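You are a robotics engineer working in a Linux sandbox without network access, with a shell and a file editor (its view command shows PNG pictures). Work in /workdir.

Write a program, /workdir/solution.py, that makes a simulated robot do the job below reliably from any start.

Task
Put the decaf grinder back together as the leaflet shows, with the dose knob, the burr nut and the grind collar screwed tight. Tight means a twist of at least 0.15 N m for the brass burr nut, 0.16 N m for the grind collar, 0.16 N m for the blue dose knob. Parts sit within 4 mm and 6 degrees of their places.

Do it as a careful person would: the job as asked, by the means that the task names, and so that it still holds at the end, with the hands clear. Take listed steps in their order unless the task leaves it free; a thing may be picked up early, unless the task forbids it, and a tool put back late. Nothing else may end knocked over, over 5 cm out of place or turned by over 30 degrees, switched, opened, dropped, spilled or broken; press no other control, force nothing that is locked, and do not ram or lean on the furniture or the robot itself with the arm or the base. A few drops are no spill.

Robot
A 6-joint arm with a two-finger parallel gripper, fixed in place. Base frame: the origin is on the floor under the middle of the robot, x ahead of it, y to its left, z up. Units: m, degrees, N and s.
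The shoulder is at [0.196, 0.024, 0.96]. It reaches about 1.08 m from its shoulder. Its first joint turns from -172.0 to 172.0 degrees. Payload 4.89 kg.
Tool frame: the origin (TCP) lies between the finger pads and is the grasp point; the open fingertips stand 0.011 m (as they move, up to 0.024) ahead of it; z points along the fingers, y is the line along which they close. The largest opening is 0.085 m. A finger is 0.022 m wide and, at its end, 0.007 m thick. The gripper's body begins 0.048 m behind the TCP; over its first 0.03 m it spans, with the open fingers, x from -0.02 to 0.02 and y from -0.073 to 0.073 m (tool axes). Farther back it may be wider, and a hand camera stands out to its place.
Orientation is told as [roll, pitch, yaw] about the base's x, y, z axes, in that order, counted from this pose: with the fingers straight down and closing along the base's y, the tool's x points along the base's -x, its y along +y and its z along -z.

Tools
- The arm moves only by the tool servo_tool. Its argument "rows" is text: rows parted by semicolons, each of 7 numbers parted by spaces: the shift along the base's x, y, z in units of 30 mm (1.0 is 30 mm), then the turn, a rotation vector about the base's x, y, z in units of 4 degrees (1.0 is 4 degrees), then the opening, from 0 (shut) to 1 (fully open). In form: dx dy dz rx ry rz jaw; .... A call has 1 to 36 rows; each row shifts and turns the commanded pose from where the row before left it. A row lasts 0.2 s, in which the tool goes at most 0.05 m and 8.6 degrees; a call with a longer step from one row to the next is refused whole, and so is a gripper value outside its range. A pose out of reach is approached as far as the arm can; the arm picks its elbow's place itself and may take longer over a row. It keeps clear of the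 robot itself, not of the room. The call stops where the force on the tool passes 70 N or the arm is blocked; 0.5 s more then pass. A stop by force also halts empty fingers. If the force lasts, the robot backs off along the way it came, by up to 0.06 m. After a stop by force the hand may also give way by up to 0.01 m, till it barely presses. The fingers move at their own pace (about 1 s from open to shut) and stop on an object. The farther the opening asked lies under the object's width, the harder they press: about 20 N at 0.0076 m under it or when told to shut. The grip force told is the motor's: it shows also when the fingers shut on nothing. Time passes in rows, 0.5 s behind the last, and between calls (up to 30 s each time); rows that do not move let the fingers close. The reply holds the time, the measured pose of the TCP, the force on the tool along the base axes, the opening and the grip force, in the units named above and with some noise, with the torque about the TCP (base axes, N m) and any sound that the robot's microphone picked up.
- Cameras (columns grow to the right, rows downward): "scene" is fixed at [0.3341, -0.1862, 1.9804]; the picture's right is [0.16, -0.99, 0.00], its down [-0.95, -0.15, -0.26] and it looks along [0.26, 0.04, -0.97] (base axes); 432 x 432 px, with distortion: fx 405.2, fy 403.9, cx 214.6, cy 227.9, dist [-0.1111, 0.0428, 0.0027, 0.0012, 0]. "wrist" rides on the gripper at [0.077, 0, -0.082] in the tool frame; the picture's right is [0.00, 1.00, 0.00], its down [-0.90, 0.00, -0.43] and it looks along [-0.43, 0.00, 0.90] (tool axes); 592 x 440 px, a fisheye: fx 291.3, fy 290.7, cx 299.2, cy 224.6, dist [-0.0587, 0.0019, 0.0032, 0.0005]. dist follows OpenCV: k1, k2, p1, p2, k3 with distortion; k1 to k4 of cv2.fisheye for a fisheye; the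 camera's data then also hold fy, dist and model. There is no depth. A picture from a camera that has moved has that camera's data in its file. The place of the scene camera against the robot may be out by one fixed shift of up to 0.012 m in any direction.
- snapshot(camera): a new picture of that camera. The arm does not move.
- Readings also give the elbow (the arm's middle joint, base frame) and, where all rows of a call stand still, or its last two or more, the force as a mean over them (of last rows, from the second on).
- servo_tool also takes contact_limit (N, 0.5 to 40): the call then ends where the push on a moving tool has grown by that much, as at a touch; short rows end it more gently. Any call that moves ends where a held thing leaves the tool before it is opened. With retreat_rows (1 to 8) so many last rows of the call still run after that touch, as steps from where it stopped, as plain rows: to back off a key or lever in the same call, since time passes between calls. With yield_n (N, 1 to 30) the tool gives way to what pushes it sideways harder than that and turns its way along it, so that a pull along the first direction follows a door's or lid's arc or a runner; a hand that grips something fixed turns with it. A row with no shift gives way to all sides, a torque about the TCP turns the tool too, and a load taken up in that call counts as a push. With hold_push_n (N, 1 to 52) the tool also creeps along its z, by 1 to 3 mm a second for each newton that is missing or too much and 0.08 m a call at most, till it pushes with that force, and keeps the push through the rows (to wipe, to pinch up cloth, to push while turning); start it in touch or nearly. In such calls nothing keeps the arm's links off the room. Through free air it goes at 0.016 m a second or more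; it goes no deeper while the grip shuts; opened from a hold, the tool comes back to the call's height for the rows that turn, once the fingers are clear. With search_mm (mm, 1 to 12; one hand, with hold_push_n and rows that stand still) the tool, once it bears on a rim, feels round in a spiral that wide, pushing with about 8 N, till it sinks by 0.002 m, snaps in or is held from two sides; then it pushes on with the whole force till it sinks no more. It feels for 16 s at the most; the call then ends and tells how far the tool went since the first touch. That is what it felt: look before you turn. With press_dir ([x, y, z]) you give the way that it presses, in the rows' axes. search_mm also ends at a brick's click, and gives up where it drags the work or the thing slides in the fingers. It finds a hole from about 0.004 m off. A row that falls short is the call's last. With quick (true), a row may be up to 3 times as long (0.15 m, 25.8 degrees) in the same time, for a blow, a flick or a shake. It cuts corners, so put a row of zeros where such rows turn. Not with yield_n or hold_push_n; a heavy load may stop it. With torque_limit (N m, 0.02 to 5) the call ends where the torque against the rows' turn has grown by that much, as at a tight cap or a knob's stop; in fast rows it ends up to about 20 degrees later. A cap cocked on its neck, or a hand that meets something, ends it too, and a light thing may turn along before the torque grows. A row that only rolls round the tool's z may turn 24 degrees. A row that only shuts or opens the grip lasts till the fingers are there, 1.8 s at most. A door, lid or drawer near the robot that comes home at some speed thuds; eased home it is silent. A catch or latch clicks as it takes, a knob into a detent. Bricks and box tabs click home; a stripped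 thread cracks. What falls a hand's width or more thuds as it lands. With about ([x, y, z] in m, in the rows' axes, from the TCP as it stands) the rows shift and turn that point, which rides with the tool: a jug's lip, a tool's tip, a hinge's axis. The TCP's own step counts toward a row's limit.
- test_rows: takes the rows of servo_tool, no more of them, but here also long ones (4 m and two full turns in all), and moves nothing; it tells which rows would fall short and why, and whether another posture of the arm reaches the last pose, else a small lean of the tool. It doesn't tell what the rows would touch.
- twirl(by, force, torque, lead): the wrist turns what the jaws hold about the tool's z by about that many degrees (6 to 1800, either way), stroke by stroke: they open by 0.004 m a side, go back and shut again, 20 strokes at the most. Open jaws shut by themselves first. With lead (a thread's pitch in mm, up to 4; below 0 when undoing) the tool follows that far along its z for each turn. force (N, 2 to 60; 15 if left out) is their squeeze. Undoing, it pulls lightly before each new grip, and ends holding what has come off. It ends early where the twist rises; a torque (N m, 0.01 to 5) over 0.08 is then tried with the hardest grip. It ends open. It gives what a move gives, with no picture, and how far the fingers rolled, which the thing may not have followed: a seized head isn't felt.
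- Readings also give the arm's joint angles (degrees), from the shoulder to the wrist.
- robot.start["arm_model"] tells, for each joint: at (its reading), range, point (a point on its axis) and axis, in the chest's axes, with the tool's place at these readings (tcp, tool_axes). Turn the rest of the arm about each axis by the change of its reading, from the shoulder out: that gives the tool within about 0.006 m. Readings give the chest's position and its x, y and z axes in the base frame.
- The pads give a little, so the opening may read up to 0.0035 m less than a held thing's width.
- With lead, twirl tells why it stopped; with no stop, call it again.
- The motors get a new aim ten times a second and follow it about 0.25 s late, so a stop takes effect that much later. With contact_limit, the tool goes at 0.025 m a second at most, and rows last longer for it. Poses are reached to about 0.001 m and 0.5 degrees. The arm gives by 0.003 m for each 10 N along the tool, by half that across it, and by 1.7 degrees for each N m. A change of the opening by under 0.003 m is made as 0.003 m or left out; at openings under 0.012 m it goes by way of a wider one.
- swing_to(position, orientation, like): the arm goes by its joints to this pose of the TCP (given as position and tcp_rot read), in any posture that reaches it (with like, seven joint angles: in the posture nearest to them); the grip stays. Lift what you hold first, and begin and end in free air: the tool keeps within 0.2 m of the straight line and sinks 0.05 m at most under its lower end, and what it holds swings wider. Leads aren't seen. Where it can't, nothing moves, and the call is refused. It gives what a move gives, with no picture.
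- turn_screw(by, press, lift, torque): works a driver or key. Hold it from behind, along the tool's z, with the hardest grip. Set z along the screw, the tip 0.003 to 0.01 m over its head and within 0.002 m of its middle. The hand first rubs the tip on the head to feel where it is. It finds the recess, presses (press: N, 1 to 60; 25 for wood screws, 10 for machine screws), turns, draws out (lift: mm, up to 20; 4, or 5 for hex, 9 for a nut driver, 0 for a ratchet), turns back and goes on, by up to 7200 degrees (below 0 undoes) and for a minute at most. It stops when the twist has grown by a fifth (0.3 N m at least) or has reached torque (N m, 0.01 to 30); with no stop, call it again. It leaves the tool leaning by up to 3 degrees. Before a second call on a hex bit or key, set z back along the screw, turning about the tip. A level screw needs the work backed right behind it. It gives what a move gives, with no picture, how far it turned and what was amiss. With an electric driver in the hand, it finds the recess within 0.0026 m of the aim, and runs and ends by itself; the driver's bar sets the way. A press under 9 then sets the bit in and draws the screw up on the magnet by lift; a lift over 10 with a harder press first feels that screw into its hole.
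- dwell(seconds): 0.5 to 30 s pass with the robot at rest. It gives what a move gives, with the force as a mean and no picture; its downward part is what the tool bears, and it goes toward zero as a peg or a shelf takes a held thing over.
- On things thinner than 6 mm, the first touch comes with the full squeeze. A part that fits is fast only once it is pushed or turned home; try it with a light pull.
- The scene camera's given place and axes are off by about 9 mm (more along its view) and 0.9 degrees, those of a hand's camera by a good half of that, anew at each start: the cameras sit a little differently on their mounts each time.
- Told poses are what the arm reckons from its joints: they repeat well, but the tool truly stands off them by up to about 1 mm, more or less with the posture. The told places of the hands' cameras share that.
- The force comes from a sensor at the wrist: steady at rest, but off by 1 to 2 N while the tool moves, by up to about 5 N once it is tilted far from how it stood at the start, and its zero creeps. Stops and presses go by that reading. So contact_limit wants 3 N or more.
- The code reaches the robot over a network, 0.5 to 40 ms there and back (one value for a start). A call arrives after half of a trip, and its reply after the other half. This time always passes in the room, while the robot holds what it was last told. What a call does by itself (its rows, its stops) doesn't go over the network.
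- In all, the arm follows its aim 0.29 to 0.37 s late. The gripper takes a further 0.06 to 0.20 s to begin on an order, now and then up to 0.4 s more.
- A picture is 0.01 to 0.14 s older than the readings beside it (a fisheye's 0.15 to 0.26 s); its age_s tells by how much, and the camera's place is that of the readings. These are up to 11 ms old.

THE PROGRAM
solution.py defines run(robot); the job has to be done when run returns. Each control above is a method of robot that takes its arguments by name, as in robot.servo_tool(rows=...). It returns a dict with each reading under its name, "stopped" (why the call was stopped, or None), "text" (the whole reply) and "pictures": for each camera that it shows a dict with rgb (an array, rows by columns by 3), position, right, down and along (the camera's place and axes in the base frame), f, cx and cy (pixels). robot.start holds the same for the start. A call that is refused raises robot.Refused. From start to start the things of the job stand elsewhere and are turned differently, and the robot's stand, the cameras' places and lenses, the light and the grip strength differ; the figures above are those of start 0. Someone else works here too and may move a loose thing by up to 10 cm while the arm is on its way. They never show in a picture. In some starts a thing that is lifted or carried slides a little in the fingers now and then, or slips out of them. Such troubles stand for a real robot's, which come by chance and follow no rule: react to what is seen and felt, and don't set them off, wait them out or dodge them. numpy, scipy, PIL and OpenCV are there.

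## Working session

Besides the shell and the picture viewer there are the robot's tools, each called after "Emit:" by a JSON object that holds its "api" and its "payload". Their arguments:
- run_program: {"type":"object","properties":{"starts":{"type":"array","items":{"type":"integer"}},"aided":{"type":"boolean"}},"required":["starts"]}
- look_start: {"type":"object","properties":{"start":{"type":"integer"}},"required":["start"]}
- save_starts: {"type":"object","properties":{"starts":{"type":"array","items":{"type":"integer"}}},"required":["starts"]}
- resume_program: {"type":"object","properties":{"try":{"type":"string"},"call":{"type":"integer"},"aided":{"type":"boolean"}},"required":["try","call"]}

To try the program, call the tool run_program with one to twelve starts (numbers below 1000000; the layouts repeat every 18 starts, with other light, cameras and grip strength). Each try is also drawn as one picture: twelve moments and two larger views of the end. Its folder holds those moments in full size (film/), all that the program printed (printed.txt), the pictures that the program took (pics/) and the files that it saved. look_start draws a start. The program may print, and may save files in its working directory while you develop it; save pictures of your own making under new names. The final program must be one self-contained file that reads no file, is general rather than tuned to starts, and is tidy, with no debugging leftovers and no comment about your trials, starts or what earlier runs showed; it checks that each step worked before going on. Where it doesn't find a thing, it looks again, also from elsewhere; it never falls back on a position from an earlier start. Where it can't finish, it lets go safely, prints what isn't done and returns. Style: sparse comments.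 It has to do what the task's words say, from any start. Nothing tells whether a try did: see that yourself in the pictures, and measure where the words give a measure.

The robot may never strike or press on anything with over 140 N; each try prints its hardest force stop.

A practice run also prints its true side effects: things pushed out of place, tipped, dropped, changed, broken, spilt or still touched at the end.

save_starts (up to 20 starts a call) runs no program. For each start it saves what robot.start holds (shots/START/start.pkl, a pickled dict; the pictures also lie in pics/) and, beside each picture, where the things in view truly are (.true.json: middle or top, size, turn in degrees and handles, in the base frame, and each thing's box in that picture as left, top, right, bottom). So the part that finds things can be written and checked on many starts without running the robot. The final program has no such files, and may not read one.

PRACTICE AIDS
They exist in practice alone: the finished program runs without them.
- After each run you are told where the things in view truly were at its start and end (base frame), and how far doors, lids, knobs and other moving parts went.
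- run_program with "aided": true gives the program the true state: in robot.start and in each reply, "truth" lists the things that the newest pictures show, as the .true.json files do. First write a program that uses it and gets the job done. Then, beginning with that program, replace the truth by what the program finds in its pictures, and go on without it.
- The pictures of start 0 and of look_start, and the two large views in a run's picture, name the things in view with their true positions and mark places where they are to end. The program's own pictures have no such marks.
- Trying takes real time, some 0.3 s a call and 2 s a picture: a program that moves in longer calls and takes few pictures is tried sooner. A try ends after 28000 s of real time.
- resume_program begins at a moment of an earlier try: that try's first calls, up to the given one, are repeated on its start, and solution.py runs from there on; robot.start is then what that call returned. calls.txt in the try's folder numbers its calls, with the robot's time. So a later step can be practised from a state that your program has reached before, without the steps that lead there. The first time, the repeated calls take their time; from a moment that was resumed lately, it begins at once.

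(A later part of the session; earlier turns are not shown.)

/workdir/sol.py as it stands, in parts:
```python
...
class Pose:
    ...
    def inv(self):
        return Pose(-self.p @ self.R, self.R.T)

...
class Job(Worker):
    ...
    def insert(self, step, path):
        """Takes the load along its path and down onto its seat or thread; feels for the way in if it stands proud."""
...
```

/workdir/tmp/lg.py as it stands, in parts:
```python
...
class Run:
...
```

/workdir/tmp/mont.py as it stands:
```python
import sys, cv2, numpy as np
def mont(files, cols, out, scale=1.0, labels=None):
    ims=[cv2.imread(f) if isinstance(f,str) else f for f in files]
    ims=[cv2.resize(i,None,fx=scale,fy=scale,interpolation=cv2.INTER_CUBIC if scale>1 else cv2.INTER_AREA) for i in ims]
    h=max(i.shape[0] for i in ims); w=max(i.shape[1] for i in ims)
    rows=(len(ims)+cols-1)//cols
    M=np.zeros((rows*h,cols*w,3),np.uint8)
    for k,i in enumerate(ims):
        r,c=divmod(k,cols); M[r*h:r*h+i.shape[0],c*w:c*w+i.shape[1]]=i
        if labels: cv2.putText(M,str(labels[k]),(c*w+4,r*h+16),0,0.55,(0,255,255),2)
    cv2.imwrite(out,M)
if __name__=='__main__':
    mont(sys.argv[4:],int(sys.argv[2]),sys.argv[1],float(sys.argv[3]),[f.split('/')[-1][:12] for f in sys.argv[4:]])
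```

```bash
cd /workdir && cat src/10_base.py src/55_hand.py src/58_grip.py src/70_work.py src/90_run.py
```

```text
"""Assembles the decaf grinder as its leaflet shows, guided by the hand camera and by touch."""
import collections
import contextlib
import functools
import itertools
import math

import cv2
import numpy as np
from scipy import ndimage, sparse
from scipy.sparse.csgraph import dijkstra
from scipy.spatial.transform import Rotation

MM = 0.001
UP = np.array([0.0, 0.0, 1.0])
FINGERS_DOWN = np.diag([-1.0, 1.0, -1.0])
LENS = np.array([0.077, 0.0, -0.082])
FULL_GAP = 0.085


class Trouble(Exception):
    """A step went wrong in a way that a new attempt may mend."""


class GiveUp(Exception):
    """The job cannot be carried on."""


def vec(x, y, z=0.0):
    return np.array([x, y, z], float)


def norm(v):
    return float(np.linalg.norm(v))


def unit(v):
    return np.asarray(v, float) / max(norm(v), 1e-12)


def wrap(angle, period=360.0):
    return (angle + period / 2) % period - period / 2


def heading(v):
    return math.degrees(math.atan2(v[1], v[0]))


def toward(yaw):
    return vec(math.cos(math.radians(yaw)), math.sin(math.radians(yaw)))


def spin(axis, degrees):
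    return cv2.Rodrigues(np.asarray(axis, float) * math.radians(degrees))[0]


def angle_between(a, b):
    return math.degrees(math.acos(np.clip(unit(a) @ unit(b), -1, 1)))


def tool_axes(yaw, lean=0.0):
    """Fingers down, the camera looking toward yaw; lean tips the fingers that way too."""
    return spin(UP, yaw) @ spin((0, 1, 0), -lean) @ FINGERS_DOWN


def thinned(items, count):
    return items[np.linspace(0, len(items) - 1, min(count, len(items))).astype(int)]


def tip_reach(gap):
    """How far the fingertips stand ahead of the TCP."""
    return float(np.interp(gap / MM, (0, 12, 25, 42, 59, 72, 85), (24.2, 24.4, 24.1, 22.3, 19.2, 15.7, 11.1))) * MM


class Pose:
    def __init__(self, p=(0, 0, 0), R=np.eye(3)):
        self.p, self.R = np.array(p, float), R

    def __call__(self, points):
        return np.asarray(points, float) @ self.R.T + self.p

    def __mul__(self, other):
        return Pose(self(other.p), self.R @ other.R)

    def inv(self):
        return Pose(-self.p @ self.R, self.R.T)

    def moved(self, shift):
        return Pose(self.p + shift, self.R)

    def turned(self, R, about):
        return Pose(R @ (self.p - about) + about, R @ self.R)

    @property
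    def yaw(self):
        return heading(self.R[:, 0])

    @property
    def axis(self):
        return self.R[:, 2]

    @property
    def tilt(self):
        return angle_between(self.axis, UP)
STILL = np.zeros(6)


def row(shift=(0, 0, 0), turn=(0, 0, 0)):
    return np.r_[np.asarray(shift) / 0.03, np.asarray(turn) / 4]


class Hand:
    """Moves the tool and takes its pictures."""

    def __init__(self, robot):
        self.robot, self.reading = robot, robot.start
        self.jaw, self.mount = 1.0, Pose()
        self.from_camera = told_camera(robot.start['pictures']['wrist']).inv() * self.pose

    @property
    def pose(self):
        R = Rotation.from_euler('xyz', self.reading['tcp_rot'], degrees=True).as_matrix()
        return Pose(self.reading['position'], R @ FINGERS_DOWN)

    @property
    def gap(self):
        return self.reading['finger_gap']

    @property
    def span(self):
        """The widest that the fingers stand or are about to."""
        return max(self.gap, self.jaw * FULL_GAP)

    def look(self):
        picture = self.robot.snapshot(camera='wrist')['pictures']['wrist']
        return View(picture, told_camera(picture) * self.from_camera, self.gap, self.mount)

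    def send(self, rows, **options):
        """Runs the rows; returns why they stopped, if they did."""
        for i in range(0, len(rows), 36):
            text = '; '.join(' '.join(f'{v:.5f}' for v in (*r, self.jaw)) for r in rows[i:i + 36])
            self.reading = self.robot.servo_tool(rows=text, **options)
            if self.reading['stopped']:
                break
        return self.reading['stopped']

    def move(self, *poses, step=0.048, rest=3):
        rows, last = [], self.pose
        for pose in poses:
            if rows and angle_between(rows[-1][:3], pose.p - last.p) > 60:
                rows.append(STILL)
            for now in between(last, pose, step):
                rows.append(row(now.p - last.p, Rotation.from_matrix(now.R @ last.R.T).as_rotvec(degrees=True)))
                last = now
        return self.send(rows + [STILL] * rest)

    def shift(self, by, step=0.02, rest=0, **options):
        n = max(1, math.ceil(norm(by) / step))
        return self.send([row(by / n)] * n + [STILL] * rest, **options)

    def settle(self, pose, point, tolerance=0.35 * MM):
        """Brings the tool to a pose despite the joints' friction; point, in the tool frame, matters most."""
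        for _ in range(5):
            miss = pose(point) - self.pose(point)
            turn = Rotation.from_matrix(pose.R @ self.pose.R.T).magnitude()
            if norm(miss[:2]) < tolerance and abs(miss[2]) < 1.5 * MM and turn < math.radians(0.5):
                return None
            stopped = self.move(pose, step=0.01, rest=1)
            if stopped:
                return stopped

    def set_gap(self, gap):
        self.jaw = float(np.clip(gap / FULL_GAP, 0, 1))
        return self.send([STILL])

    def twirl(self, **options):
        """Turns what is between the fingers; returns how far they rolled and why they stopped, if they did."""
        self.reading = self.robot.twirl(**options)
        self.jaw = self.gap / FULL_GAP
        return self.reading.get('fingers rolled', 0.0), self.reading['stopped'] or ''
class Hold:
    """Where a part is gripped, in mm: a point between the pads, the height that the fingertips come down to, the width,
    and the radius of the wall for a pinch of the wall. A rough hold only serves to move a part elsewhere."""

    def __init__(self, anchor, tips, width, wall=0.0, rough=False):
        self.anchor, self.depth = vec(*anchor) * MM, (anchor[2] - tips) * MM
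        self.width, self.wall, self.rough = width * MM, wall * MM, rough
        self.free = self.width + 8 * MM
        self.least = 0.4 * self.width if rough else max(self.width - 4 * MM, self.width / 2)
        self.most = self.width + (7 if wall else 4) * MM


HOLDS = {
    'pan': Hold((-57, 0, 16), 9, 22),
    'star': Hold((0, 0, 20), 14.5, 22),
    'sweeper': Hold((0, 0, 10), 5, 22),
    'knob': Hold((0, 0, 7), 3, 25),
    'ring': Hold((0, 0, 52), 42, 3, wall=45.5),
    'doser lid': Hold((0, 0, 21), 13.5, 20),
    'burr': Hold((0, 0, 20), 14.5, 22),
    'nut': Hold((0, 0, 7), 3, 20),
    'spring': Hold((0, 0, 8), 4, 11),
    'carrier': Hold((0, 0, 44), 33, 41),
    'collar': Hold((0, 0, 50), 41.5, 54),
    'pin': Hold((0, 0, 37), 30, 14),
    'hopper': Hold((0, 0, 90), 80, 3, wall=53.3),
    'guard': Hold((0, 0, 50), 40, 12),
    'hopper lid': Hold((0, 0, 21), 13.5, 20),
}
# The heights on their axes about which parts that have fallen over can be gripped from any side.
ROUGH_HOLDS = {'sweeper': 8, 'knob': 6, 'nut': 6, 'spring': 8, 'pin': 34, 'hopper': 20, 'guard': 10}
PAD_HALF = 11 * MM
LEANS = (0, 15, -15, 22, 30, -30, 45, -45, -52, 60, -60)
OFFSETS = ((0, 0), (5, 0), (-5, 0), (0, 5), (8, 0), (-8, 0))


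class Load(Thing):
    """A thing in the fingers; its pose is in the tool frame."""

    def __init__(self, name, pose, hold):
        super().__init__(kind_of(name), pose)
        self.name, self.hold = name, hold


class Grip:
    """A way to take a thing: the tool's pose, the load that it makes, and how wide the fingers open for it."""

    def __init__(self, tool, load, opening, cost):
        self.tool, self.load, self.opening, self.cost = tool, load, opening, cost
        self.strain = None

    def resembles(self, other):
        cosines = abs((self.tool.R * other.tool.R).sum(0))
        return norm(self.tool.p - other.tool.p) < 20 * MM and cosines.min() > 0.93


def closing_lines(thing):
    """The thing's hold, with each direction along which the fingers may close on it and the pose to go by."""
    for twin in [thing] + [thing.reversed()] * (thing.kind in REVERSIBLE and thing.pose.tilt > 30):
        pose = twin.pose
        level = pose.R[:, 1] if thing.kind == 'pan' or pose.tilt < 1 else unit(np.cross(UP, pose.axis))
        for roll in range(0, 360, 180 if thing.kind == 'pan' else 15):
            across, y = (spin(pose.axis, angle) @ level for angle in (roll, wrap(roll, 180)))
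            if thing.kind not in PERIODS:
                pose = Pose(pose.p, np.c_[np.cross(y, pose.axis), y, pose.axis])
            if abs(across[2]) < 0.6:
                yield HOLDS[thing.kind], across, pose


def rough_lines(thing):
    """Like closing_lines, for holds as wide as a fallen thing is in each level direction."""
    if thing.kind in ROUGH_HOLDS and thing.pose.tilt > 20:
        height = ROUGH_HOLDS[thing.kind]
        around = thing.pose(thing.shape.skin) - thing.pose(height * MM * UP)
        for yaw in range(0, 360, 15):
            x, y, z = (around @ spin(UP, yaw)).T
            ends = y[(abs(x) < PAD_HALF) & (z < 20 * MM)]
            if abs(ends.min() + ends.max()) < 6 * MM and np.ptp(ends) < 65 * MM:
                yield Hold((0, 0, height), height - 4, np.ptp(ends) / MM, rough=True), toward(yaw + 90), thing.pose


def grips(name, thing, lines, leans=LEANS, offsets=OFFSETS):
    """The grips on a thing where it rests, along some closing lines."""
    floor, deeper = thing.bottom + 1.5 * MM, 6 * MM * (abs(thing.pose.tilt - 90) < 20)
    for (hold, across, pose), lean in itertools.product(lines, leans):
        down = unit(across * across[2] - UP)
        ahead, sign, tip = np.cross(down, across), math.copysign(1, lean), tip_reach(hold.width)
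        R = spin(across, -lean) @ np.c_[-ahead, across, down]
        slant = 90 if hold.rough else angle_between(R[:, 2], -pose.axis)
        cost = (abs(lean) + slant * (3 if hold.wall else 1)) / 8 + 15 * abs(across[2]) + 25 * hold.rough
        contact = np.linspace(-1, 1, 11)[:, None] * (hold.depth + 1 * MM) * pose.axis
        for side, (slide, rise) in itertools.product((-1, 1) if hold.wall else (0,), offsets):
            anchor = pose(hold.anchor) + side * hold.wall * across
            room = (anchor[2] - floor - abs(across[2]) * (hold.width / 2 + 14 * MM)) / -down[2]
            depth = min(hold.depth + deeper, room) - rise * MM
            corner = anchor + depth * down + ahead * (slide * MM - sign * PAD_HALF * math.cos(math.radians(2 * lean)))
            tool = Pose(corner - R @ vec(sign * PAD_HALF, 0, tip), R)
            x, _, z = ((anchor + contact - tool.p) @ R).T
            if depth > 1.5 * MM and np.mean((abs(x) < PAD_HALF) & (z < tip)) > 0.4:
                load = Load(name, tool.inv() * pose, hold)
                for play, extra in ((14, 0), (7, 4)):
                    yield Grip(tool, load, hold.width + play * MM, cost + extra + (abs(slide) + rise) * 0.8)
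TABLE_GUESS = 0.74
CARRY_STEP = 0.024
OVERVIEW = np.array([(-0.17, 0.13), (-0.17, 0.38), (0.05, 0.38), (0.05, 0.13),
                     (0.05, -0.13), (0.05, -0.38), (-0.17, -0.38), (-0.17, -0.13)])
SHIFTS = ((0, 0), (-0.04, 0.04))


def plainly_seen(thing):
    return thing.score > (0.66 if thing.kind == 'spring' else 0.38 if thing.perched else 0.3)


class Seeker:
    """Takes the hand around and finds things with its camera."""

    def __init__(self, robot):
        self.hand = Hand(robot)
        self.scene = self.planner = self.load = None
        self.grip_gap, self.last_seen = 0.0, {}

    def note(self, *words, **values):
        pass

    def look(self):
        view = self.hand.look()
        view.find_white(self.scene.tabletop)
        return view

    @property
    def gripping(self):
        return bool(self.load) and self.hand.gap > self.grip_gap - 2.5 * MM

    def check_grip(self):
        if self.load and not self.gripping:
            raise Trouble('it slipped out of the fingers')

    def travel(self, goal):
        route = self.planner.route(self.hand.pose, goal, self.hand.span, self.load)
        stopped = self.hand.move(*route, step=CARRY_STEP if self.load else 0.048)
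        self.check_grip()
        if stopped or norm(self.hand.pose.p - goal.p) > 8 * MM:
            raise Trouble('the hand did not get where it was sent')

    def look_from(self, pose):
        self.travel(pose)
        return self.look()

    def register(self):
        """Finds the grinder, and with it the camera's error on its mount; returns the pictures taken."""
        for y, yaw in ((-0.12, 0), (-0.4, -30), (0.15, 10), (-0.25, 20)):
            self.hand.move(Pose((0.62, y, 1.2), tool_axes(yaw)))
            views = [self.hand.look()]
            grinder = find_grinder(views[0], TABLE_GUESS)
            if grinder is None:
                continue
            for x, z, turn, lean in ((-60, 300, 90, 0), (-60, 300, 0, 0), (-60, 300, -90, 0), (-130, 260, 0, 20)):
                self.hand.move(within_reach(grinder * Pose(vec(x, 0, z) * MM, tool_axes(turn, lean))))
                views.append(self.hand.look())
            grinder, mount, share = calibrate(views, grinder)
            if share > 0.5:
                self.hand.mount, self.scene = mount, Scene(grinder)
                self.planner = Planner(self.scene)
                for view in views:
                    view.camera = view.told * mount
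                    view.find_white(self.scene.tabletop)
                return views[1:]
        raise GiveUp('the grinder was not found')

    def views_over(self, spots, height):
        """Pictures from above some spots, given in the grinder's frame."""
        views = []
        for x, y in spots:
            poses = (within_reach(self.scene.frame * Pose((x, y, z), tool_axes(0))) for z in np.arange(height, 0.5, 0.04))
            pose = next((k for k in poses if self.planner.clear([k], self.hand.span, None, 20 * MM)), None)
            if pose:
                views.append(self.look_from(pose))
        return views

    def views_around(self, p):
        return self.views_over(self.scene.frame.inv()(p)[:2] + [(-0.03, -0.09), (0.11, 0), (-0.03, 0.09)], 0.22)

    def views_of(self, thing, count):
        return [self.look_from(pose) for pose in self.planner.vantages(thing, self.hand.span, count)]

    def survey(self, names):
        views = self.register()
        for shift in SHIFTS:
            if any(name not in self.scene.things for name in names):
                views += self.views_over(OVERVIEW + shift, 0.28)
                self.scene.find(names, views)

    def sight(self, name, views):
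        """The thing as some pictures show it near its known pose; its score is no better than the newest allows."""
        thing = self.scene.things[name]
        for view in views:
            self.scene.unmask(view, name)
        found = self.scene.examine(thing, views if thing.perched or thing.kind == 'spring' else views[-1:], TRUST)
        newest = self.scene.rate(found, views[-1])
        self.note('sight', name, score=found.score, newest=newest, pose=found.pose, old=thing.pose, perched=found.perched)
        found.pose, found.score = found.like(thing.pose), min(found.score, 1.5 * newest)
        return found

    def candidates(self, name, everywhere):
        """One likely find for a thing after another: where it was, around there, and all over the table."""
        scene, views = self.scene, []
        if name in scene.things:
            self.last_seen[name] = scene.things[name].centre
            yield scene.things.pop(name)
        near = self.last_seen.get(name, self.hand.pose.p)
        for shift in (None, *SHIFTS) if everywhere else (None,):
            views += self.views_over(OVERVIEW + shift, 0.28) if shift else self.views_around(near)
            for _ in range(3):
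                thing = scene.find_lost(name, views, TABLE if shift else scene.patch_around(near))
                self.note('search', name, found=thing and (thing.score, thing.pose.p, thing.pose.tilt, thing.perched))
                if thing is None:
                    break
                thing.perched = True
                yield thing
                scene.phantoms.append(thing)

    def locate(self, name, everywhere=True):
        """Looks closely at the places where a thing may be, until one shows it; returns those pictures, or None.

        If no place on the whole table shows it plainly, the best of them will do.
        """
        things, faint = self.scene.things, []
        for thing in self.candidates(name, everywhere):
            things[name] = thing
            views = self.views_of(thing, 3 if thing.perched or thing.kind == 'spring' else 1)
            things[name] = self.sight(name, views)
            if plainly_seen(things[name]):
                return views
            faint.append(things.pop(name))
        self.scene.phantoms.clear()
        best = max(faint, key=lambda thing: thing.score, default=None)
        if everywhere and best and best.score > (0.4 if best.kind == 'spring' else 0.2):
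            things[name] = best
            return self.views_of(best, 1)
        return None

    def has_strayed(self, name, view):
        """Whether a picture shows the place of a thing without it."""
        thing = self.scene.things[name]
        self.scene.unmask(view, name)
        if view.shows(thinned(thing.corners, 100)).mean() < 0.7 or unit(view.camera.p - thing.centre)[2] < 0.7:
            return False
        score = self.scene.examine(thing, [view], TRUST).score
        self.note('stray', name, score=score)
        return score < 0.2

    def inspect(self, name):
        """Finds a thing, and those of its neighbours that have been moved; returns close pictures of it."""
        things = self.scene.things
        views = self.locate(name)
        if views is None:
            raise GiveUp(f'the {name} was not found')
        strays = [other for other in self.scene.neighbours(name, 0.18) if self.has_strayed(other, views[-1])]
        for other in strays:
            old = things[other]
            self.locate(other, everywhere=False)
            things.setdefault(other, old)
        return views


class Worker(Seeker):
    """Picks loose things up and sets them down."""

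    @property
    def held(self):
        """Where the load is."""
        return self.hand.pose * self.load.pose

    def holding_at(self, pose):
        """The tool's pose that puts the load at a pose."""
        return pose * self.load.pose.inv()

    def approach(self, grip, views):
        """Brings the open fingers over a thing and takes a last look; returns the tool's pose for the grip."""
        hand, name, hold = self.hand, grip.load.name, grip.load.hold
        thing = self.scene.things[name]
        thing.pose = planned = grip.tool * grip.load.pose
        rise = thing.corners[:, 2].max() + 18 * MM - grip.tool(vec(0, 0, tip_reach(hold.width)))[2]
        distance = rise / -grip.tool.axis[2]
        hand.jaw = grip.opening / FULL_GAP
        found = self.sight(name, [*views, self.look_from(within_reach(backed(grip.tool, distance)))])
        if found.score < 0.4 * thing.score:
            self.planner.fumbled.append(grip)
            raise Trouble('it is not where it was')
        self.scene.things[name] = found
        if norm(found.pose(hold.anchor) - planned(hold.anchor)) > 6 * MM or found.pose.axis @ planned.axis < 0.96:
            raise Trouble('it does not lie as it did')
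        tool = found.pose * grip.load.pose.inv()
        hand.settle(backed(tool, distance), vec(0, 0, 0.02), tolerance=0.7 * MM)
        return tool

    def pick(self, grip, views):
        hand, name, hold = self.hand, grip.load.name, grip.load.hold
        tool = self.approach(grip, views)
        if hand.shift(tool.axis * ((tool.p - hand.pose.p) @ tool.axis), step=5 * MM, rest=1, contact_limit=5):
            if norm(hand.pose.p - tool.p) > 4 * MM:
                self.fumble(grip, 'the fingers met something on their way')
            hand.shift(-1 * MM * tool.axis)
        hand.set_gap(0)
        if not hold.least < hand.gap < hold.most:
            hand.set_gap(max(grip.opening, hand.gap + 10 * MM))
            self.fumble(grip, 'the fingers missed it')
        view = self.look()
        self.scene.unmask(view, name)
        thing, across = self.scene.things.pop(name), tool.R[:, 1]
        pose = expected = thing.pose.moved(across * ((view.tool.p - tool.p) @ across))
        if thing.kind != 'spring':
            pose = refine(thing.shape, pose, [view], (4, 3, 2, 1.5))
        self.note('gripped', name, pose=pose, old=expected, tool=view.tool)
        self.load, self.grip_gap = Load(name, view.tool.inv() * pose, hold), hand.gap

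    def fumble(self, grip, why):
        """Notes a failed grip; after a few in one place, the thing is not believed to be there."""
        self.planner.fumbled.append(grip)
        if sum(norm(other.tool.p - grip.tool.p) < 0.03 for other in self.planner.fumbled) % 3 == 0:
            self.disbelieve(grip.load.name)
        raise Trouble(why)

    def disbelieve(self, name):
        self.scene.phantoms.append(self.scene.things.pop(name))
        self.last_seen[name] = self.scene.phantoms[-1].centre

    def check_load(self):
        """Looks whether the load has slid in the fingers."""
        load = self.load
        if load.kind != 'spring':
            view = self.look()
            pivot = view.tool(vec(0, 0, tip_reach(self.grip_gap) - 7 * MM))
            pose = sag(load.shape, view.tool * load.pose, view, pivot, view.tool.R[:, 1], load.kind in PERIODS)
            self.note('hover', load.kind, pose=pose, old=view.tool * load.pose)
            load.pose = view.tool.inv() * pose

    def lower(self, goal):
        """Lowers the load until it touches, at most to a little under a pose."""
        self.hand.shift((goal.p[2] - self.held.p[2] - 5 * MM) * UP, step=5 * MM, contact_limit=4)
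        self.check_grip()

    def set_down(self, path):
        self.travel(self.holding_at(path[0]))
        self.check_load()
        self.hand.settle(self.holding_at(path[0]), self.load.pose.p, tolerance=1 * MM)
        self.lower(path[-1])
        self.release(lifted(path[-1], self.scene.table - Thing(self.load.kind, path[-1]).bottom), loose=True)

    def put_aside(self):
        """Sets the load down on a free spot."""
        for paths in self.planner.detours(self.load.name, Thing(self.load.kind, self.held)):
            path = self.planner.best_path(self.load, self.hand.pose, paths, math.inf, {})[1]
            if path:
                return self.set_down(path)
        raise GiveUp(f'there is no room to put the {self.load.name} down')

    def move_aside(self, name, views):
        """Takes a thing to a free spot; false if it cannot be gripped."""
        choice = self.planner.plan_detour(name, self.hand.pose)
        if choice:
            self.pick(choice[0], views)
            self.set_down(choice[1])
        return bool(choice)

    def release(self, pose, loose):
        load, self.load = self.load, None
        self.scene.things[load.name] = Thing(load.kind, pose, loose)
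        self.withdraw(load.hold.free)

    def withdraw(self, gap):
        self.hand.set_gap(gap)
        self.hand.move(within_reach(backed(self.hand.pose, 0.05)), step=0.02)
def run(robot):
    job, left = Job(robot), list(STEPS)
    try:
        job.survey([*SUPPORTS, *(step.name for step in STEPS)])
        while left:
            job.fit(left[0])
            left.pop(0)
        print('The grinder is assembled.')
    except (GiveUp, Trouble, robot.Refused) as reason:
        print(f'Stopped: {reason}. Not done: {", ".join(step.name for step in left)}.')
    if job.scene:
        job.stand_clear()
```

```bash
cd /workdir && cat dev/log.py; cat tmp/lg.py; ls runs | tail -12; ls runs/013_start49 | head -30
```

```text
import pickle, time, os, sys, traceback
LOG = []
def r1(x, k=1000): return np.round(np.array(x) * k, 1).tolist()
class Spy:
    def __init__(s, robot, calls=0):
        s.r, s.start, s.Refused, s.calls, s.truth, s.time, s.loud = robot, robot.start, robot.Refused, calls, None, 0, False
    def __getattr__(s, name):
        def call(**k):
            r = getattr(s.r, name)(**k); s.calls += 1
            s.time = r.get('time_s', s.time)
            if name == 'snapshot':
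                s.truth = r.get('truth'); s.picture = {k: v for k, v in r['pictures']['wrist'].items() if k != 'rgb'}
            else:
                known = ('time_s', 'position', 'tcp_rot', 'ft_force', 'ft_torque', 'finger_gap', 'gripper_force', 'joint angles', 'elbow', 'chest position', 'chest axes', 'mean force', "joints allow a turn about the tool's z of")
                extra = [l[:170] for l in r['text'].split('\n') if l.split(':')[0] not in known and l != r['stopped']]
                LOG.append(dict(what='call', call=s.calls, name=name, args={a: b for a, b in k.items() if a != 'rows'}, rows=k.get('rows', '').count(';') + 1, extra=extra, reading={a: b for a, b in r.items() if a not in ('truth', 'pictures', 'text')}))
            return r
        return call
_look = Hand.look
def look(self):
    v = _look(self); s = self.robot
    LOG.append(dict(what='view', call=s.calls, time=s.time, picture=s.picture, tool=(v.tool.p, v.tool.R), gap=v.gap, truth=s.truth)); v.call = s.calls
    return v
Hand.look = look
def note(self, *words, **values):
    s = self.hand.robot
    LOG.append(dict(what='note', call=s.calls, time=s.time, words=words, values={k: (v.p, v.R) if isinstance(v, Pose) else v for k, v in values.items()}))
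Seeker.note = note
def freeze(job):
    return dict(mount=(job.hand.mount.p, job.hand.mount.R), cam=(job.hand.from_camera.p, job.hand.from_camera.R), jaw=job.hand.jaw, things={n: (t.kind, t.pose.p, t.pose.R, t.loose, t.perched) for n, t in job.scene.things.items()})
def thaw(robot, state):
    job = Job.__new__(Job); h = job.hand = Hand.__new__(Hand)
    h.robot, h.reading, h.jaw, h.mount, h.from_camera = robot, robot.start, state['jaw'], Pose(*state['mount']), Pose(*state['cam'])
    job.scene = Scene(Pose(*state['things']['grinder'][1:3])); job.planner = Planner(job.scene); job.load = None; job.grip_gap = 0.0; job.last_seen = {}
    job.scene.things.update({n: Thing(k, Pose(p, R), *l) for n, (k, p, R, *l) in state['things'].items()})
    return job
def checkpoint(job, name):
    s = job.hand.robot
    job.hand.send([STILL])
    LOG.append(dict(what='state', call=s.calls, time=s.time, name=name, state=freeze(job), position=job.hand.reading['position']))
    pickle.dump(LOG, open('log.pkl', 'wb'))
def resumed(robot):
    import glob
    if robot.start['time_s'] < 1: return None
    for f in sorted(glob.glob('../*/log.pkl'), reverse=True):
        if int(f[3:6]) < 9: break
        try: L = pickle.load(open(f, 'rb'))
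        except Exception: continue
        for e in L:
            if e['what'] == 'state' and abs(e['time'] - robot.start['time_s']) < 3 and norm(np.array(e['position']) - robot.start['position']) < 0.002:
                LOG.append(dict(e)); return e
    raise RuntimeError('no state')
_fit = Job.fit
def fit(self, step):
    checkpoint(self, step.name)
    return _fit(self, step)
Job.fit = fit
_run = run
def run(robot):
    global Job, STEPS
    state = resumed(robot); spy = Spy(robot, state['call'] if state else 0); t0 = time.process_time()
    try:
        if state:
            job = thaw(spy, state['state']); left = STEPS[[s.name for s in STEPS].index(state['name']):]
            try:
                while left:
                    job.fit(left[0]); left.pop(0)
                print('The grinder is assembled.')
            except (GiveUp, Trouble, robot.Refused) as reason:
                print('Stopped:', reason, left[0].name)
            job.stand_clear()
        else:
            _run(spy)
    except Exception:
        traceback.print_exc(file=sys.stdout)
    finally:
        pickle.dump(LOG, open('log.pkl', 'wb'))
        print('time', spy.time, 'calls', spy.calls, 'cpu', round(time.process_time() - t0))
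import sys,pickle,json,glob; sys.path.insert(0,'.'); sys.path.insert(0,'tmp')
from sol import *
from mont import mont
FULL={'pan':'grounds pan','star':'dosing star','sweeper':'green sweeper','ring':'clear doser ring','doser lid':'silver doser lid','burr':'lower burr','spring':'small spring','carrier':'upper burr carrier','pin':'red stop pin','hopper':'bean hopper','guard':'finger guard','hopper lid':'black hopper lid','knob':'blue dose knob','nut':'brass burr nut','collar':'grind collar'}
def r1(x,k=1000): return np.round(np.array(x)*k,1).tolist()
class Run:
    def __init__(s,name):
        s.dir=glob.glob(f'runs/*{name}')[0] if not name.startswith('runs') else name
        s.L=pickle.load(open(s.dir+'/log.pkl','rb')); s.states=[e for e in s.L if e['what']=='state']
        st=s.states[0]['state']; s.mount=Pose(*st['mount']); s.g=Pose(*st['things']['grinder'][1:3]); s.views={e['call']:e for e in s.L if e['what']=='view'}
        s.notes=[e for e in s.L if e['what']=='note']; s.top=Scene(s.g).tabletop
    def view(s,call):
        e=s.views[call]
        if not hasattr(s,'index'):
            import os
            if not os.path.exists(s.dir+'/index.pkl'):
                idx={}
                for f in sorted(glob.glob(f'{s.dir}/pics/*_wrist.png'),key=lambda f:-int(f.split('/')[-1].split('_')[0])):
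                    j=json.load(open(f[:-3]+'json')); idx[tuple(j['position']),j['age_s']]=f
                pickle.dump({c:idx[tuple(k['picture']['position']),k['picture']['age_s']] for c,k in s.views.items()},open(s.dir+'/index.pkl','wb'))
            s.index=pickle.load(open(s.dir+'/index.pkl','rb'))
        f=s.index[call]
        v=View({**e['picture'],'rgb':cv2.imread(f)[...,::-1].copy()},Pose(*e['tool']),e['gap'],s.mount); v.find_white(s.top); v.truth=e['truth']; v.call=call; return v
    def scene(s,call):
        st=[e for e in s.states if e['call']<=call][-1]['state']; sc=Scene(s.g); sc.things.update({n:Thing(k,Pose(p,R),l) for n,(k,p,R,l,*_) in st['things'].items()}); return sc
    def true(s,call,kind): return [t for t in s.views[call]['truth'] or [] if t['name']==FULL[kind_of(kind)]]
    def calls(s,a,b):
        for e in s.L:
            if a<=e['call']<=b:
                if e['what']=='call':
                    r=e['reading']; print(e['call'],r['time_s'],e['name'][:5],e['rows'],e['args'],np.round(s.g.inv()(r['position'])*1000).astype(int).tolist(),[round(k) for k in r['tcp_rot']],r['ft_force'],r['ft_torque'],round(r['finger_gap']*1000,1),(r['stopped'] or '')[:60],e['extra'] or '')
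                elif e['what']=='note': print('    ',e['words'],{k:(r1(s.g.inv()(v[0])) if isinstance(v,tuple) else round(v,2) if isinstance(v,float) else v) for k,v in e['values'].items()})
def crop(v,c,R,size=330,items=(),gamma=0.6):
    u=v.project(np.array(c)); r=R*291/norm(np.array(c)-v.camera.p); s=size/2/r
    M=np.array([[-s,0,size/2+s*u[0]],[0,-s,size/2+s*u[1]]])
    im=cv2.warpAffine((255*(v.rgb[...,::-1]/255.)**gamma).astype(np.uint8),M,(size,size),flags=cv2.INTER_CUBIC)
    for sh,pose in items:
        P,T=sh.outline(pose.inv()(v.camera.p))
        for q in v.project(pose(P))@M[:,:2].T+M[:,2]: cv2.circle(im,(int(round(q[0])),int(round(q[1]))),1 if size>400 else 0,(0,0,255),-1)
    return im
def whole(v): return (255*(v.rgb[::-1,::-1,::-1]/255.)**0.7).astype(np.uint8)
if __name__=='__main__' and len(sys.argv)>3: Run(sys.argv[1]).calls(int(sys.argv[2]),int(sys.argv[3]))
012_start47
012_start49
012_start51
012_start52
013_start38
013_start41
013_start43
013_start49
013_start51
013_start52
013_start55
013_start62
calls.txt
film
film.png
log.pkl
pics
printed.txt
solution.py
```

```bash
cd /workdir && cat > tmp/tw.py <<'EOF'
import sys; sys.path.insert(0,'tmp')
from lg import *
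for d in sys.argv[1:]:
  for f in sorted(glob.glob(f'runs/{d}*')):
    try: R=Run(f)
    except Exception as e: print(f,e); continue
    print(f)
    for e in R.L:
        if e['what']=='call' and e['name']=='twirl':
            r=e['reading']; print('  ',e['call'],round(r['time_s']),e['args'],round(R.g.inv()(r['position'])[2]*1000,1),round(r['finger_gap']*1000,1),r.get('fingers rolled'),r['ft_torque'],r['ft_force'],r['stopped'],e['extra'], {k:v for k,v in r.items() if k in('strokes','twist')})
EOF
python3 tmp/tw.py 013 | cut -c1-420
```

```text
runs/013_start38
   100 251 {'by': 1800, 'force': 20, 'torque': 0.24, 'lead': 1.25} 167.8 36.4 1050.0 [0.02, 0.06, -0.03] [0.4, -0.1, 0.1] None ['fingers rolled: 1050.0', 'strokes: 7'] {'strokes': 7}
   101 314 {'by': 1510.0, 'force': 20, 'torque': 0.24, 'lead': 1.25} 164.9 36.4 900.0 [0.11, 0.1, -0.01] [0.7, -0.7, -0.4] None ['fingers rolled: 900.0', 'strokes: 6'] {'strokes': 6}
   102 350 {'by': 610.0, 'force': 30, 'torque': 0.24, 'lead': 1.25} 164.8 36.4 203.0 [0.12, 0.13, 0.0] [1.0, -0.7, -0.6] the twist at the wrist rose to the torque asked for ['fingers rolled: 203.0', 'strokes: 4', 'stopped: the twist at the wrist rose to the torque asked for'] {'strokes': 4}
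   181 532 {'by': 1800, 'force': 20, 'torque': 0.24, 'lead': 1.25} 227.4 31.6 1060.0 [-0.03, 0.09, -0.01] [0.6, 0.4, 0.0] None ['fingers rolled: 1060.0', 'strokes: 7'] {'strokes': 7}
   182 594 {'by': 1500.0, 'force': 20, 'torque': 0.24, 'lead': 1.25} 225.3 31.6 900.0 [0.04, 0.18, -0.02] [1.4, -0.3, -0.1] None ['fingers rolled: 900.0', 'strokes: 6'] {'strokes': 6}
   183 628 {'by': 600.0, 'force': 30, 'torque': 0.24, 'lead': 1.25} 224.8 31.6 204.0 [-0.01, 0.08, -0.01] [0.7, 0.2, -0.4] the twist at the wrist rose to the torque asked for ['fingers rolled: 204.0', 'strokes: 4', 'stopped: the twist at the wrist rose to the torque asked for'] {'strokes': 4}
   272 849 {'by': 1480.0, 'force': 20, 'torque': 0.24, 'lead': 2.2} 242.1 70.4 1050.0 [0.02, 0.16, -0.02] [1.2, 0.0, -0.5] None ['fingers rolled: 1050.0', 'strokes: 7'] {'strokes': 7}
   273 871 {'by': 430.0, 'force': 20, 'torque': 0.24, 'lead': 2.2} 242.1 70.0 19.0 [0.01, 0.14, -0.02] [1.0, 0.2, -0.6] the twist at the wrist rose to the torque asked for ['fingers rolled: 19.0', 'strokes: 2', 'stopped: the twist at the wrist rose to the torque asked for'] {'strokes': 2}
runs/013_start41
   94 249 {'by': 1800, 'force': 20, 'torque': 0.24, 'lead': 1.25} 168.0 37.2 1060.0 [-0.01, 0.04, 0.01] [0.2, 0.0, 0.1] None ['fingers rolled: 1060.0', 'strokes: 7'] {'strokes': 7}
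   95 313 {'by': 1500.0, 'force': 20, 'torque': 0.24, 'lead': 1.25} 165.8 37.2 900.0 [0.01, 0.02, 0.0] [0.3, -0.2, 0.6] None ['fingers rolled: 900.0', 'strokes: 6'] {'strokes': 6}
   96 350 {'by': 600.0, 'force': 30, 'torque': 0.24, 'lead': 1.25} 165.8 36.4 200.0 [0.08, 0.09, 0.01] [0.5, -0.6, 0.6] the twist at the wrist rose to the torque asked for ['fingers rolled: 200.0', 'strokes: 4', 'stopped: the twist at the wrist rose to the torque asked for'] {'strokes': 4}
   174 540 {'by': 1800, 'force': 20, 'torque': 0.24, 'lead': 1.25} 231.6 31.6 1060.0 [0.03, 0.03, 0.02] [0.2, -0.3, -0.2] None ['fingers rolled: 1060.0', 'strokes: 7'] {'strokes': 7}
   175 603 {'by': 1500.0, 'force': 20, 'torque': 0.24, 'lead': 1.25} 229.1 31.6 900.0 [0.04, -0.02, 0.01] [-0.1, -0.3, 0.2] None ['fingers rolled: 900.0', 'strokes: 6'] {'strokes': 6}
   176 649 {'by': 600.0, 'force': 30, 'torque': 0.24, 'lead': 1.25} 228.3 31.6 379.0 [0.05, 0.05, 0.02] [0.5, -0.4, 0.1] the twist at the wrist rose to the torque asked for ['fingers rolled: 379.0', 'strokes: 5', 'stopped: the twist at the wrist rose to the torque asked for'] {'strokes': 5}
   267 883 {'by': 1480.0, 'force': 20, 'torque': 0.24, 'lead': 2.2} 240.4 70.0 1010.0 [0.03, 0.04, 0.03] [0.5, -0.2, -0.2] None ['fingers rolled: 1010.0', 'strokes: 7'] {'strokes': 7}
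   268 908 {'by': 470.0, 'force': 20, 'torque': 0.24, 'lead': 2.2} 240.1 70.4 50.0 [-0.02, 0.08, 0.05] [0.7, 0.0, 0.1] the twist at the wrist rose to the torque asked for ['fingers rolled: 50.0', 'strokes: 2', 'stopped: the twist at the wrist rose to the torque asked for'] {'strokes': 2}
runs/013_start43
   95 249 {'by': 1800, 'force': 20, 'torque': 0.24, 'lead': 1.25} 169.2 37.9 1060.0 [0.13, 0.01, 0.01] [0.1, -0.8, 0.1] None ['fingers rolled: 1060.0', 'strokes: 7'] {'strokes': 7}
   96 314 {'by': 1500.0, 'force': 20, 'torque': 0.24, 'lead': 1.25} 166.8 37.9 900.0 [-0.04, -0.03, -0.01] [-0.2, 0.4, 0.3] None ['fingers rolled: 900.0', 'strokes: 6'] {'strokes': 6}
   97 351 {'by': 600.0, 'force': 30, 'torque': 0.24, 'lead': 1.25} 165.9 37.6 199.0 [-0.05, 0.15, -0.03] [1.0, 0.4, 0.1] the twist at the wrist rose to the torque asked for ['fingers rolled: 199.0', 'strokes: 4', 'stopped: the twist at the wrist rose to the torque asked for'] {'strokes': 4}
   190 560 {'by': 1800, 'force': 20, 'torque': 0.24, 'lead': 1.25} 227.6 31.9 1060.0 [-0.02, -0.08, 0.0] [-0.7, 0.2, 0.8] None ['fingers rolled: 1060.0', 'strokes: 7'] {'strokes': 7}
   191 624 {'by': 1500.0, 'force': 20, 'torque': 0.24, 'lead': 1.25} 225.5 31.9 900.0 [0.0, -0.01, 0.0] [-0.2, 0.3, 0.0] None ['fingers rolled: 900.0', 'strokes: 6'] {'strokes': 6}
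   192 662 {'by': 600.0, 'force': 30, 'torque': 0.24, 'lead': 1.25} 224.5 31.6 225.0 [-0.01, 0.0, 0.01] [0.1, 0.2, -1.5] the twist at the wrist rose to the torque asked for ['fingers rolled: 225.0', 'strokes: 4', 'stopped: the twist at the wrist rose to the torque asked for'] {'strokes': 4}
   285 894 {'by': 1480.0, 'force': 20, 'torque': 0.24, 'lead': 2.2} 242.5 70.1 1060.0 [0.02, -0.06, 0.01] [-0.4, 0.2, 0.1] None ['fingers rolled: 1060.0', 'strokes: 7'] {'strokes': 7}
   286 916 {'by': 420.0, 'force': 20, 'torque': 0.24, 'lead': 2.2} 242.5 69.6 22.0 [-0.03, -0.16, 0.01] [-1.1, 0.4, 0.6] the twist at the wrist rose to the torque asked for ['fingers rolled: 22.0', 'strokes: 2', 'stopped: the twist at the wrist rose to the torque asked for'] {'strokes': 2}
runs/013_start49
   87 245 {'by': 1800, 'force': 20, 'torque': 0.24, 'lead': 1.25} 169.5 37.7 1050.0 [0.03, -0.01, -0.01] [0.0, -0.1, 0.2] None ['fingers rolled: 1050.0', 'strokes: 7'] {'strokes': 7}
   88 308 {'by': 1510.0, 'force': 20, 'torque': 0.24, 'lead': 1.25} 167.5 37.7 900.0 [0.02, 0.03, 0.0] [0.3, -0.1, 0.3] None ['fingers rolled: 900.0', 'strokes: 6'] {'strokes': 6}
   89 343 {'by': 610.0, 'force': 30, 'torque': 0.24, 'lead': 1.25} 166.7 36.8 201.0 [0.03, 0.07, -0.01] [0.5, -0.2, 0.0] the twist at the wrist rose to the torque asked for ['fingers rolled: 201.0', 'strokes: 4', 'stopped: the twist at the wrist rose to the torque asked for'] {'strokes': 4}
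   159 520 {'by': 1800, 'force': 20, 'torque': 0.24, 'lead': 1.25} 228.9 31.6 1050.0 [0.03, 0.02, 0.0] [0.2, -0.3, -0.1] None ['fingers rolled: 1050.0', 'strokes: 7'] {'strokes': 7}
   160 582 {'by': 1510.0, 'force': 20, 'torque': 0.24, 'lead': 1.25} 226.3 31.6 900.0 [0.04, -0.01, 0.0] [0.0, -0.4, -0.6] None ['fingers rolled: 900.0', 'strokes: 6'] {'strokes': 6}
   161 637 {'by': 610.0, 'force': 30, 'torque': 0.24, 'lead': 1.25} 225.5 31.9 610.0 [0.03, 0.09, 0.0] [0.7, -0.2, -0.5] None ['fingers rolled: 610.0', 'strokes: 5'] {'strokes': 5}
   162 683 {'by': 400, 'force': 40, 'torque': 0.24, 'lead': 0.1} 226.0 31.9 400.0 [0.06, -0.03, 0.01] [-0.1, -0.4, -0.6] None ['fingers rolled: 400.0', 'strokes: 6'] {'strokes': 6}
runs/013_start51
   97 251 {'by': 1800, 'force': 20, 'torque': 0.24, 'lead': 1.25} 168.2 36.4 1050.0 [-0.13, 0.01, -0.02] [-0.1, 0.8, -0.2] None ['fingers rolled: 1050.0', 'strokes: 7'] {'strokes': 7}
   98 316 {'by': 1510.0, 'force': 20, 'torque': 0.24, 'lead': 1.25} 166.8 36.4 900.0 [-0.13, 0.04, 0.0] [0.1, 0.8, -1.2] None ['fingers rolled: 900.0', 'strokes: 6'] {'strokes': 6}
   99 352 {'by': 610.0, 'force': 30, 'torque': 0.24, 'lead': 1.25} 166.5 36.4 200.0 [-0.18, 0.04, 0.0] [0.2, 1.2, -0.4] the twist at the wrist rose to the torque asked for ['fingers rolled: 200.0', 'strokes: 4', 'stopped: the twist at the wrist rose to the torque asked for'] {'strokes': 4}
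   173 539 {'by': 1800, 'force': 20, 'torque': 0.24, 'lead': 1.25} 231.2 31.7 1050.0 [-0.17, 0.03, 0.0] [0.0, 0.9, 0.0] None ['fingers rolled: 1050.0', 'strokes: 7'] {'strokes': 7}
   174 602 {'by': 1510.0, 'force': 20, 'torque': 0.24, 'lead': 1.25} 229.0 31.7 900.0 [-0.07, 0.02, -0.01] [0.1, 0.4, -0.2] None ['fingers rolled: 900.0', 'strokes: 6'] {'strokes': 6}
   175 649 {'by': 610.0, 'force': 30, 'torque': 0.24, 'lead': 1.25} 228.9 31.7 366.0 [-0.11, 0.06, 0.0] [0.4, 0.6, -0.2] the twist at the wrist rose to the torque asked for ['fingers rolled: 366.0', 'strokes: 5', 'stopped: the twist at the wrist rose to the torque asked for'] {'strokes': 5}
   280 891 {'by': 1480.0, 'force': 20, 'torque': 0.24, 'lead': 2.2} 243.9 69.9 1050.0 [-0.06, 0.02, 0.0] [0.1, 0.5, -0.2] None ['fingers rolled: 1050.0', 'strokes: 7'] {'strokes': 7}
   281 915 {'by': 430.0, 'force': 20, 'torque': 0.24, 'lead': 2.2} 243.5 69.7 27.0 [-0.08, -0.02, 0.01] [-0.1, 0.6, -0.1] the twist at the wrist rose to the torque asked for ['fingers rolled: 27.0', 'strokes: 2', 'stopped: the twist at the wrist rose to the torque asked for'] {'strokes': 2}
runs/013_start52
   111 270 {'by': 1800, 'force': 20, 'torque': 0.24, 'lead': 1.25} 168.7 38.0 1050.0 [0.1, -0.02, 0.0] [-0.1, -0.7, 0.0] None ['fingers rolled: 1050.0', 'strokes: 7'] {'strokes': 7}
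   112 333 {'by': 1510.0, 'force': 20, 'torque': 0.24, 'lead': 1.25} 165.7 38.0 900.0 [0.07, 0.07, -0.01] [0.5, -0.6, -0.2] None ['fingers rolled: 900.0', 'strokes: 6'] {'strokes': 6}
   113 369 {'by': 610.0, 'force': 30, 'torque': 0.24, 'lead': 1.25} 165.4 37.6 227.0 [0.07, 0.0, -0.01] [-0.1, -0.6, -0.3] the twist at the wrist rose to the torque asked for ['fingers rolled: 227.0', 'strokes: 4', 'stopped: the twist at the wrist rose to the torque asked for'] {'strokes': 4}
   205 570 {'by': 1800, 'force': 20, 'torque': 0.24, 'lead': 1.25} 229.7 31.6 1050.0 [0.04, 0.1, 0.0] [0.5, -0.4, 0.0] None ['fingers rolled: 1050.0', 'strokes: 7'] {'strokes': 7}
   206 631 {'by': 1510.0, 'force': 20, 'torque': 0.24, 'lead': 1.25} 227.0 31.6 900.0 [0.03, 0.08, 0.0] [0.5, -0.2, 0.0] None ['fingers rolled: 900.0', 'strokes: 6'] {'strokes': 6}
   207 693 {'by': 610.0, 'force': 30, 'torque': 0.24, 'lead': 1.25} 226.2 30.8 610.0 [0.04, 0.09, -0.01] [0.5, -0.4, -0.3] None ['fingers rolled: 610.0', 'strokes: 7'] {'strokes': 7}
   208 756 {'by': 400, 'force': 40, 'torque': 0.24, 'lead': 0.1} 226.1 31.6 339.0 [0.05, 0.03, -0.02] [0.2, -0.3, 0.1] None ['fingers rolled: 339.0', 'strokes: 7'] {'strokes': 7}
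runs/013_start55
   88 238 {'by': 1800, 'force': 20, 'torque': 0.24, 'lead': 1.25} 168.6 37.9 1050.0 [-0.04, 0.0, 0.0] [0.0, 0.3, -0.1] None ['fingers rolled: 1050.0', 'strokes: 7'] {'strokes': 7}
   89 302 {'by': 1510.0, 'force': 20, 'torque': 0.24, 'lead': 1.25} 166.2 37.9 900.0 [-0.03, 0.02, 0.0] [0.0, 0.4, -0.3] None ['fingers rolled: 900.0', 'strokes: 6'] {'strokes': 6}
   90 337 {'by': 610.0, 'force': 30, 'torque': 0.24, 'lead': 1.25} 165.8 37.7 229.0 [-0.08, -0.01, 0.02] [-0.1, 0.5, -0.7] the twist at the wrist rose to the torque asked for ['fingers rolled: 229.0', 'strokes: 4', 'stopped: the twist at the wrist rose to the torque asked for'] {'strokes': 4}
   169 525 {'by': 1800, 'force': 20, 'torque': 0.24, 'lead': 1.25} 228.9 31.7 1050.0 [-0.01, -0.09, 0.0] [-0.7, -0.1, 0.6] None ['fingers rolled: 1050.0', 'strokes: 7'] {'strokes': 7}
   170 585 {'by': 1510.0, 'force': 20, 'torque': 0.24, 'lead': 1.25} 226.8 31.7 900.0 [0.01, -0.01, 0.0] [-0.1, -0.2, 0.0] None ['fingers rolled: 900.0', 'strokes: 6'] {'strokes': 6}
   171 648 {'by': 610.0, 'force': 30, 'torque': 0.24, 'lead': 1.25} 225.6 31.7 477.0 [0.08, 0.0, 0.01] [-0.1, -0.6, 0.7] None ['fingers rolled: 477.0', 'strokes: 7'] {'strokes': 7}
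   172 677 {'by': 400, 'force': 40, 'torque': 0.24, 'lead': 0.1} 225.2 31.9 268.0 [0.05, -0.04, 0.03] [-0.3, -0.4, -0.2] the twist at the wrist rose to the torque asked for ['fingers rolled: 268.0', 'strokes: 4', 'stopped: the twist at the wrist rose to the torque asked for'] {'strokes': 4}
   262 898 {'by': 1480.0, 'force': 20, 'torque': 0.24, 'lead': 2.2} 241.3 70.8 1010.0 [0.0, -0.09, 0.02] [-0.6, -0.1, -0.6] None ['fingers rolled: 1010.0', 'strokes: 7'] {'strokes': 7}
   263 923 {'by': 470.0, 'force': 20, 'torque': 0.24, 'lead': 2.2} 240.9 70.3 79.0 [0.03, -0.09, 0.01] [-0.8, -0.3, 0.0] the twist at the wrist rose to the torque asked for ['fingers rolled: 79.0', 'strokes: 3', 'stopped: the twist at the wrist rose to the torque asked for'] {'strokes': 3}
runs/013_start62
   89 242 {'by': 1800, 'force': 20, 'torque': 0.24, 'lead': 1.25} 167.8 38.1 1050.0 [0.04, 0.08, 0.01] [0.5, -0.2, 0.1] None ['fingers rolled: 1050.0', 'strokes: 7'] {'strokes': 7}
   90 306 {'by': 1510.0, 'force': 20, 'torque': 0.24, 'lead': 1.25} 165.5 38.1 900.0 [0.0, 0.08, 0.0] [0.5, 0.0, 0.3] None ['fingers rolled: 900.0', 'strokes: 6'] {'strokes': 6}
   91 342 {'by': 610.0, 'force': 30, 'torque': 0.24, 'lead': 1.25} 165.0 37.4 226.0 [0.08, -0.02, 0.0] [-0.1, -0.6, -0.2] the twist at the wrist rose to the torque asked for ['fingers rolled: 226.0', 'strokes: 4', 'stopped: the twist at the wrist rose to the torque asked for'] {'strokes': 4}
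   263 692 {'by': 1800, 'force': 20, 'torque': 0.24, 'lead': 1.25} 227.6 31.8 1060.0 [0.0, 0.07, 0.0] [0.4, 0.0, 0.2] None ['fingers rolled: 1060.0', 'strokes: 7'] {'strokes': 7}
   264 753 {'by': 1500.0, 'force': 20, 'torque': 0.24, 'lead': 1.25} 225.4 31.8 900.0 [0.04, 0.07, -0.01] [0.4, -0.3, 0.1] None ['fingers rolled: 900.0', 'strokes: 6'] {'strokes': 6}
   265 791 {'by': 600.0, 'force': 30, 'torque': 0.24, 'lead': 1.25} 225.3 31.5 252.0 [-0.01, 0.04, -0.01] [0.3, 0.1, 0.1] the twist at the wrist rose to the torque asked for ['fingers rolled: 252.0', 'strokes: 4', 'stopped: the twist at the wrist rose to the torque asked for'] {'strokes': 4}
   364 1018 {'by': 1480.0, 'force': 20, 'torque': 0.24, 'lead': 2.2} 241.9 70.0 1050.0 [0.0, 0.19, 0.01] [1.1, 0.0, -0.1] None ['fingers rolled: 1050.0', 'strokes: 7'] {'strokes': 7}
   365 1040 {'by': 430.0, 'force': 20, 'torque': 0.24, 'lead': 2.2} 241.7 70.0 18.0 [-0.03, 0.16, 0.01] [1.1, 0.2, 0.0] the twist at the wrist rose to the torque asked for ['fingers rolled: 18.0', 'strokes: 2', 'stopped: the twist at the wrist rose to the torque asked for'] {'strokes': 2}
```

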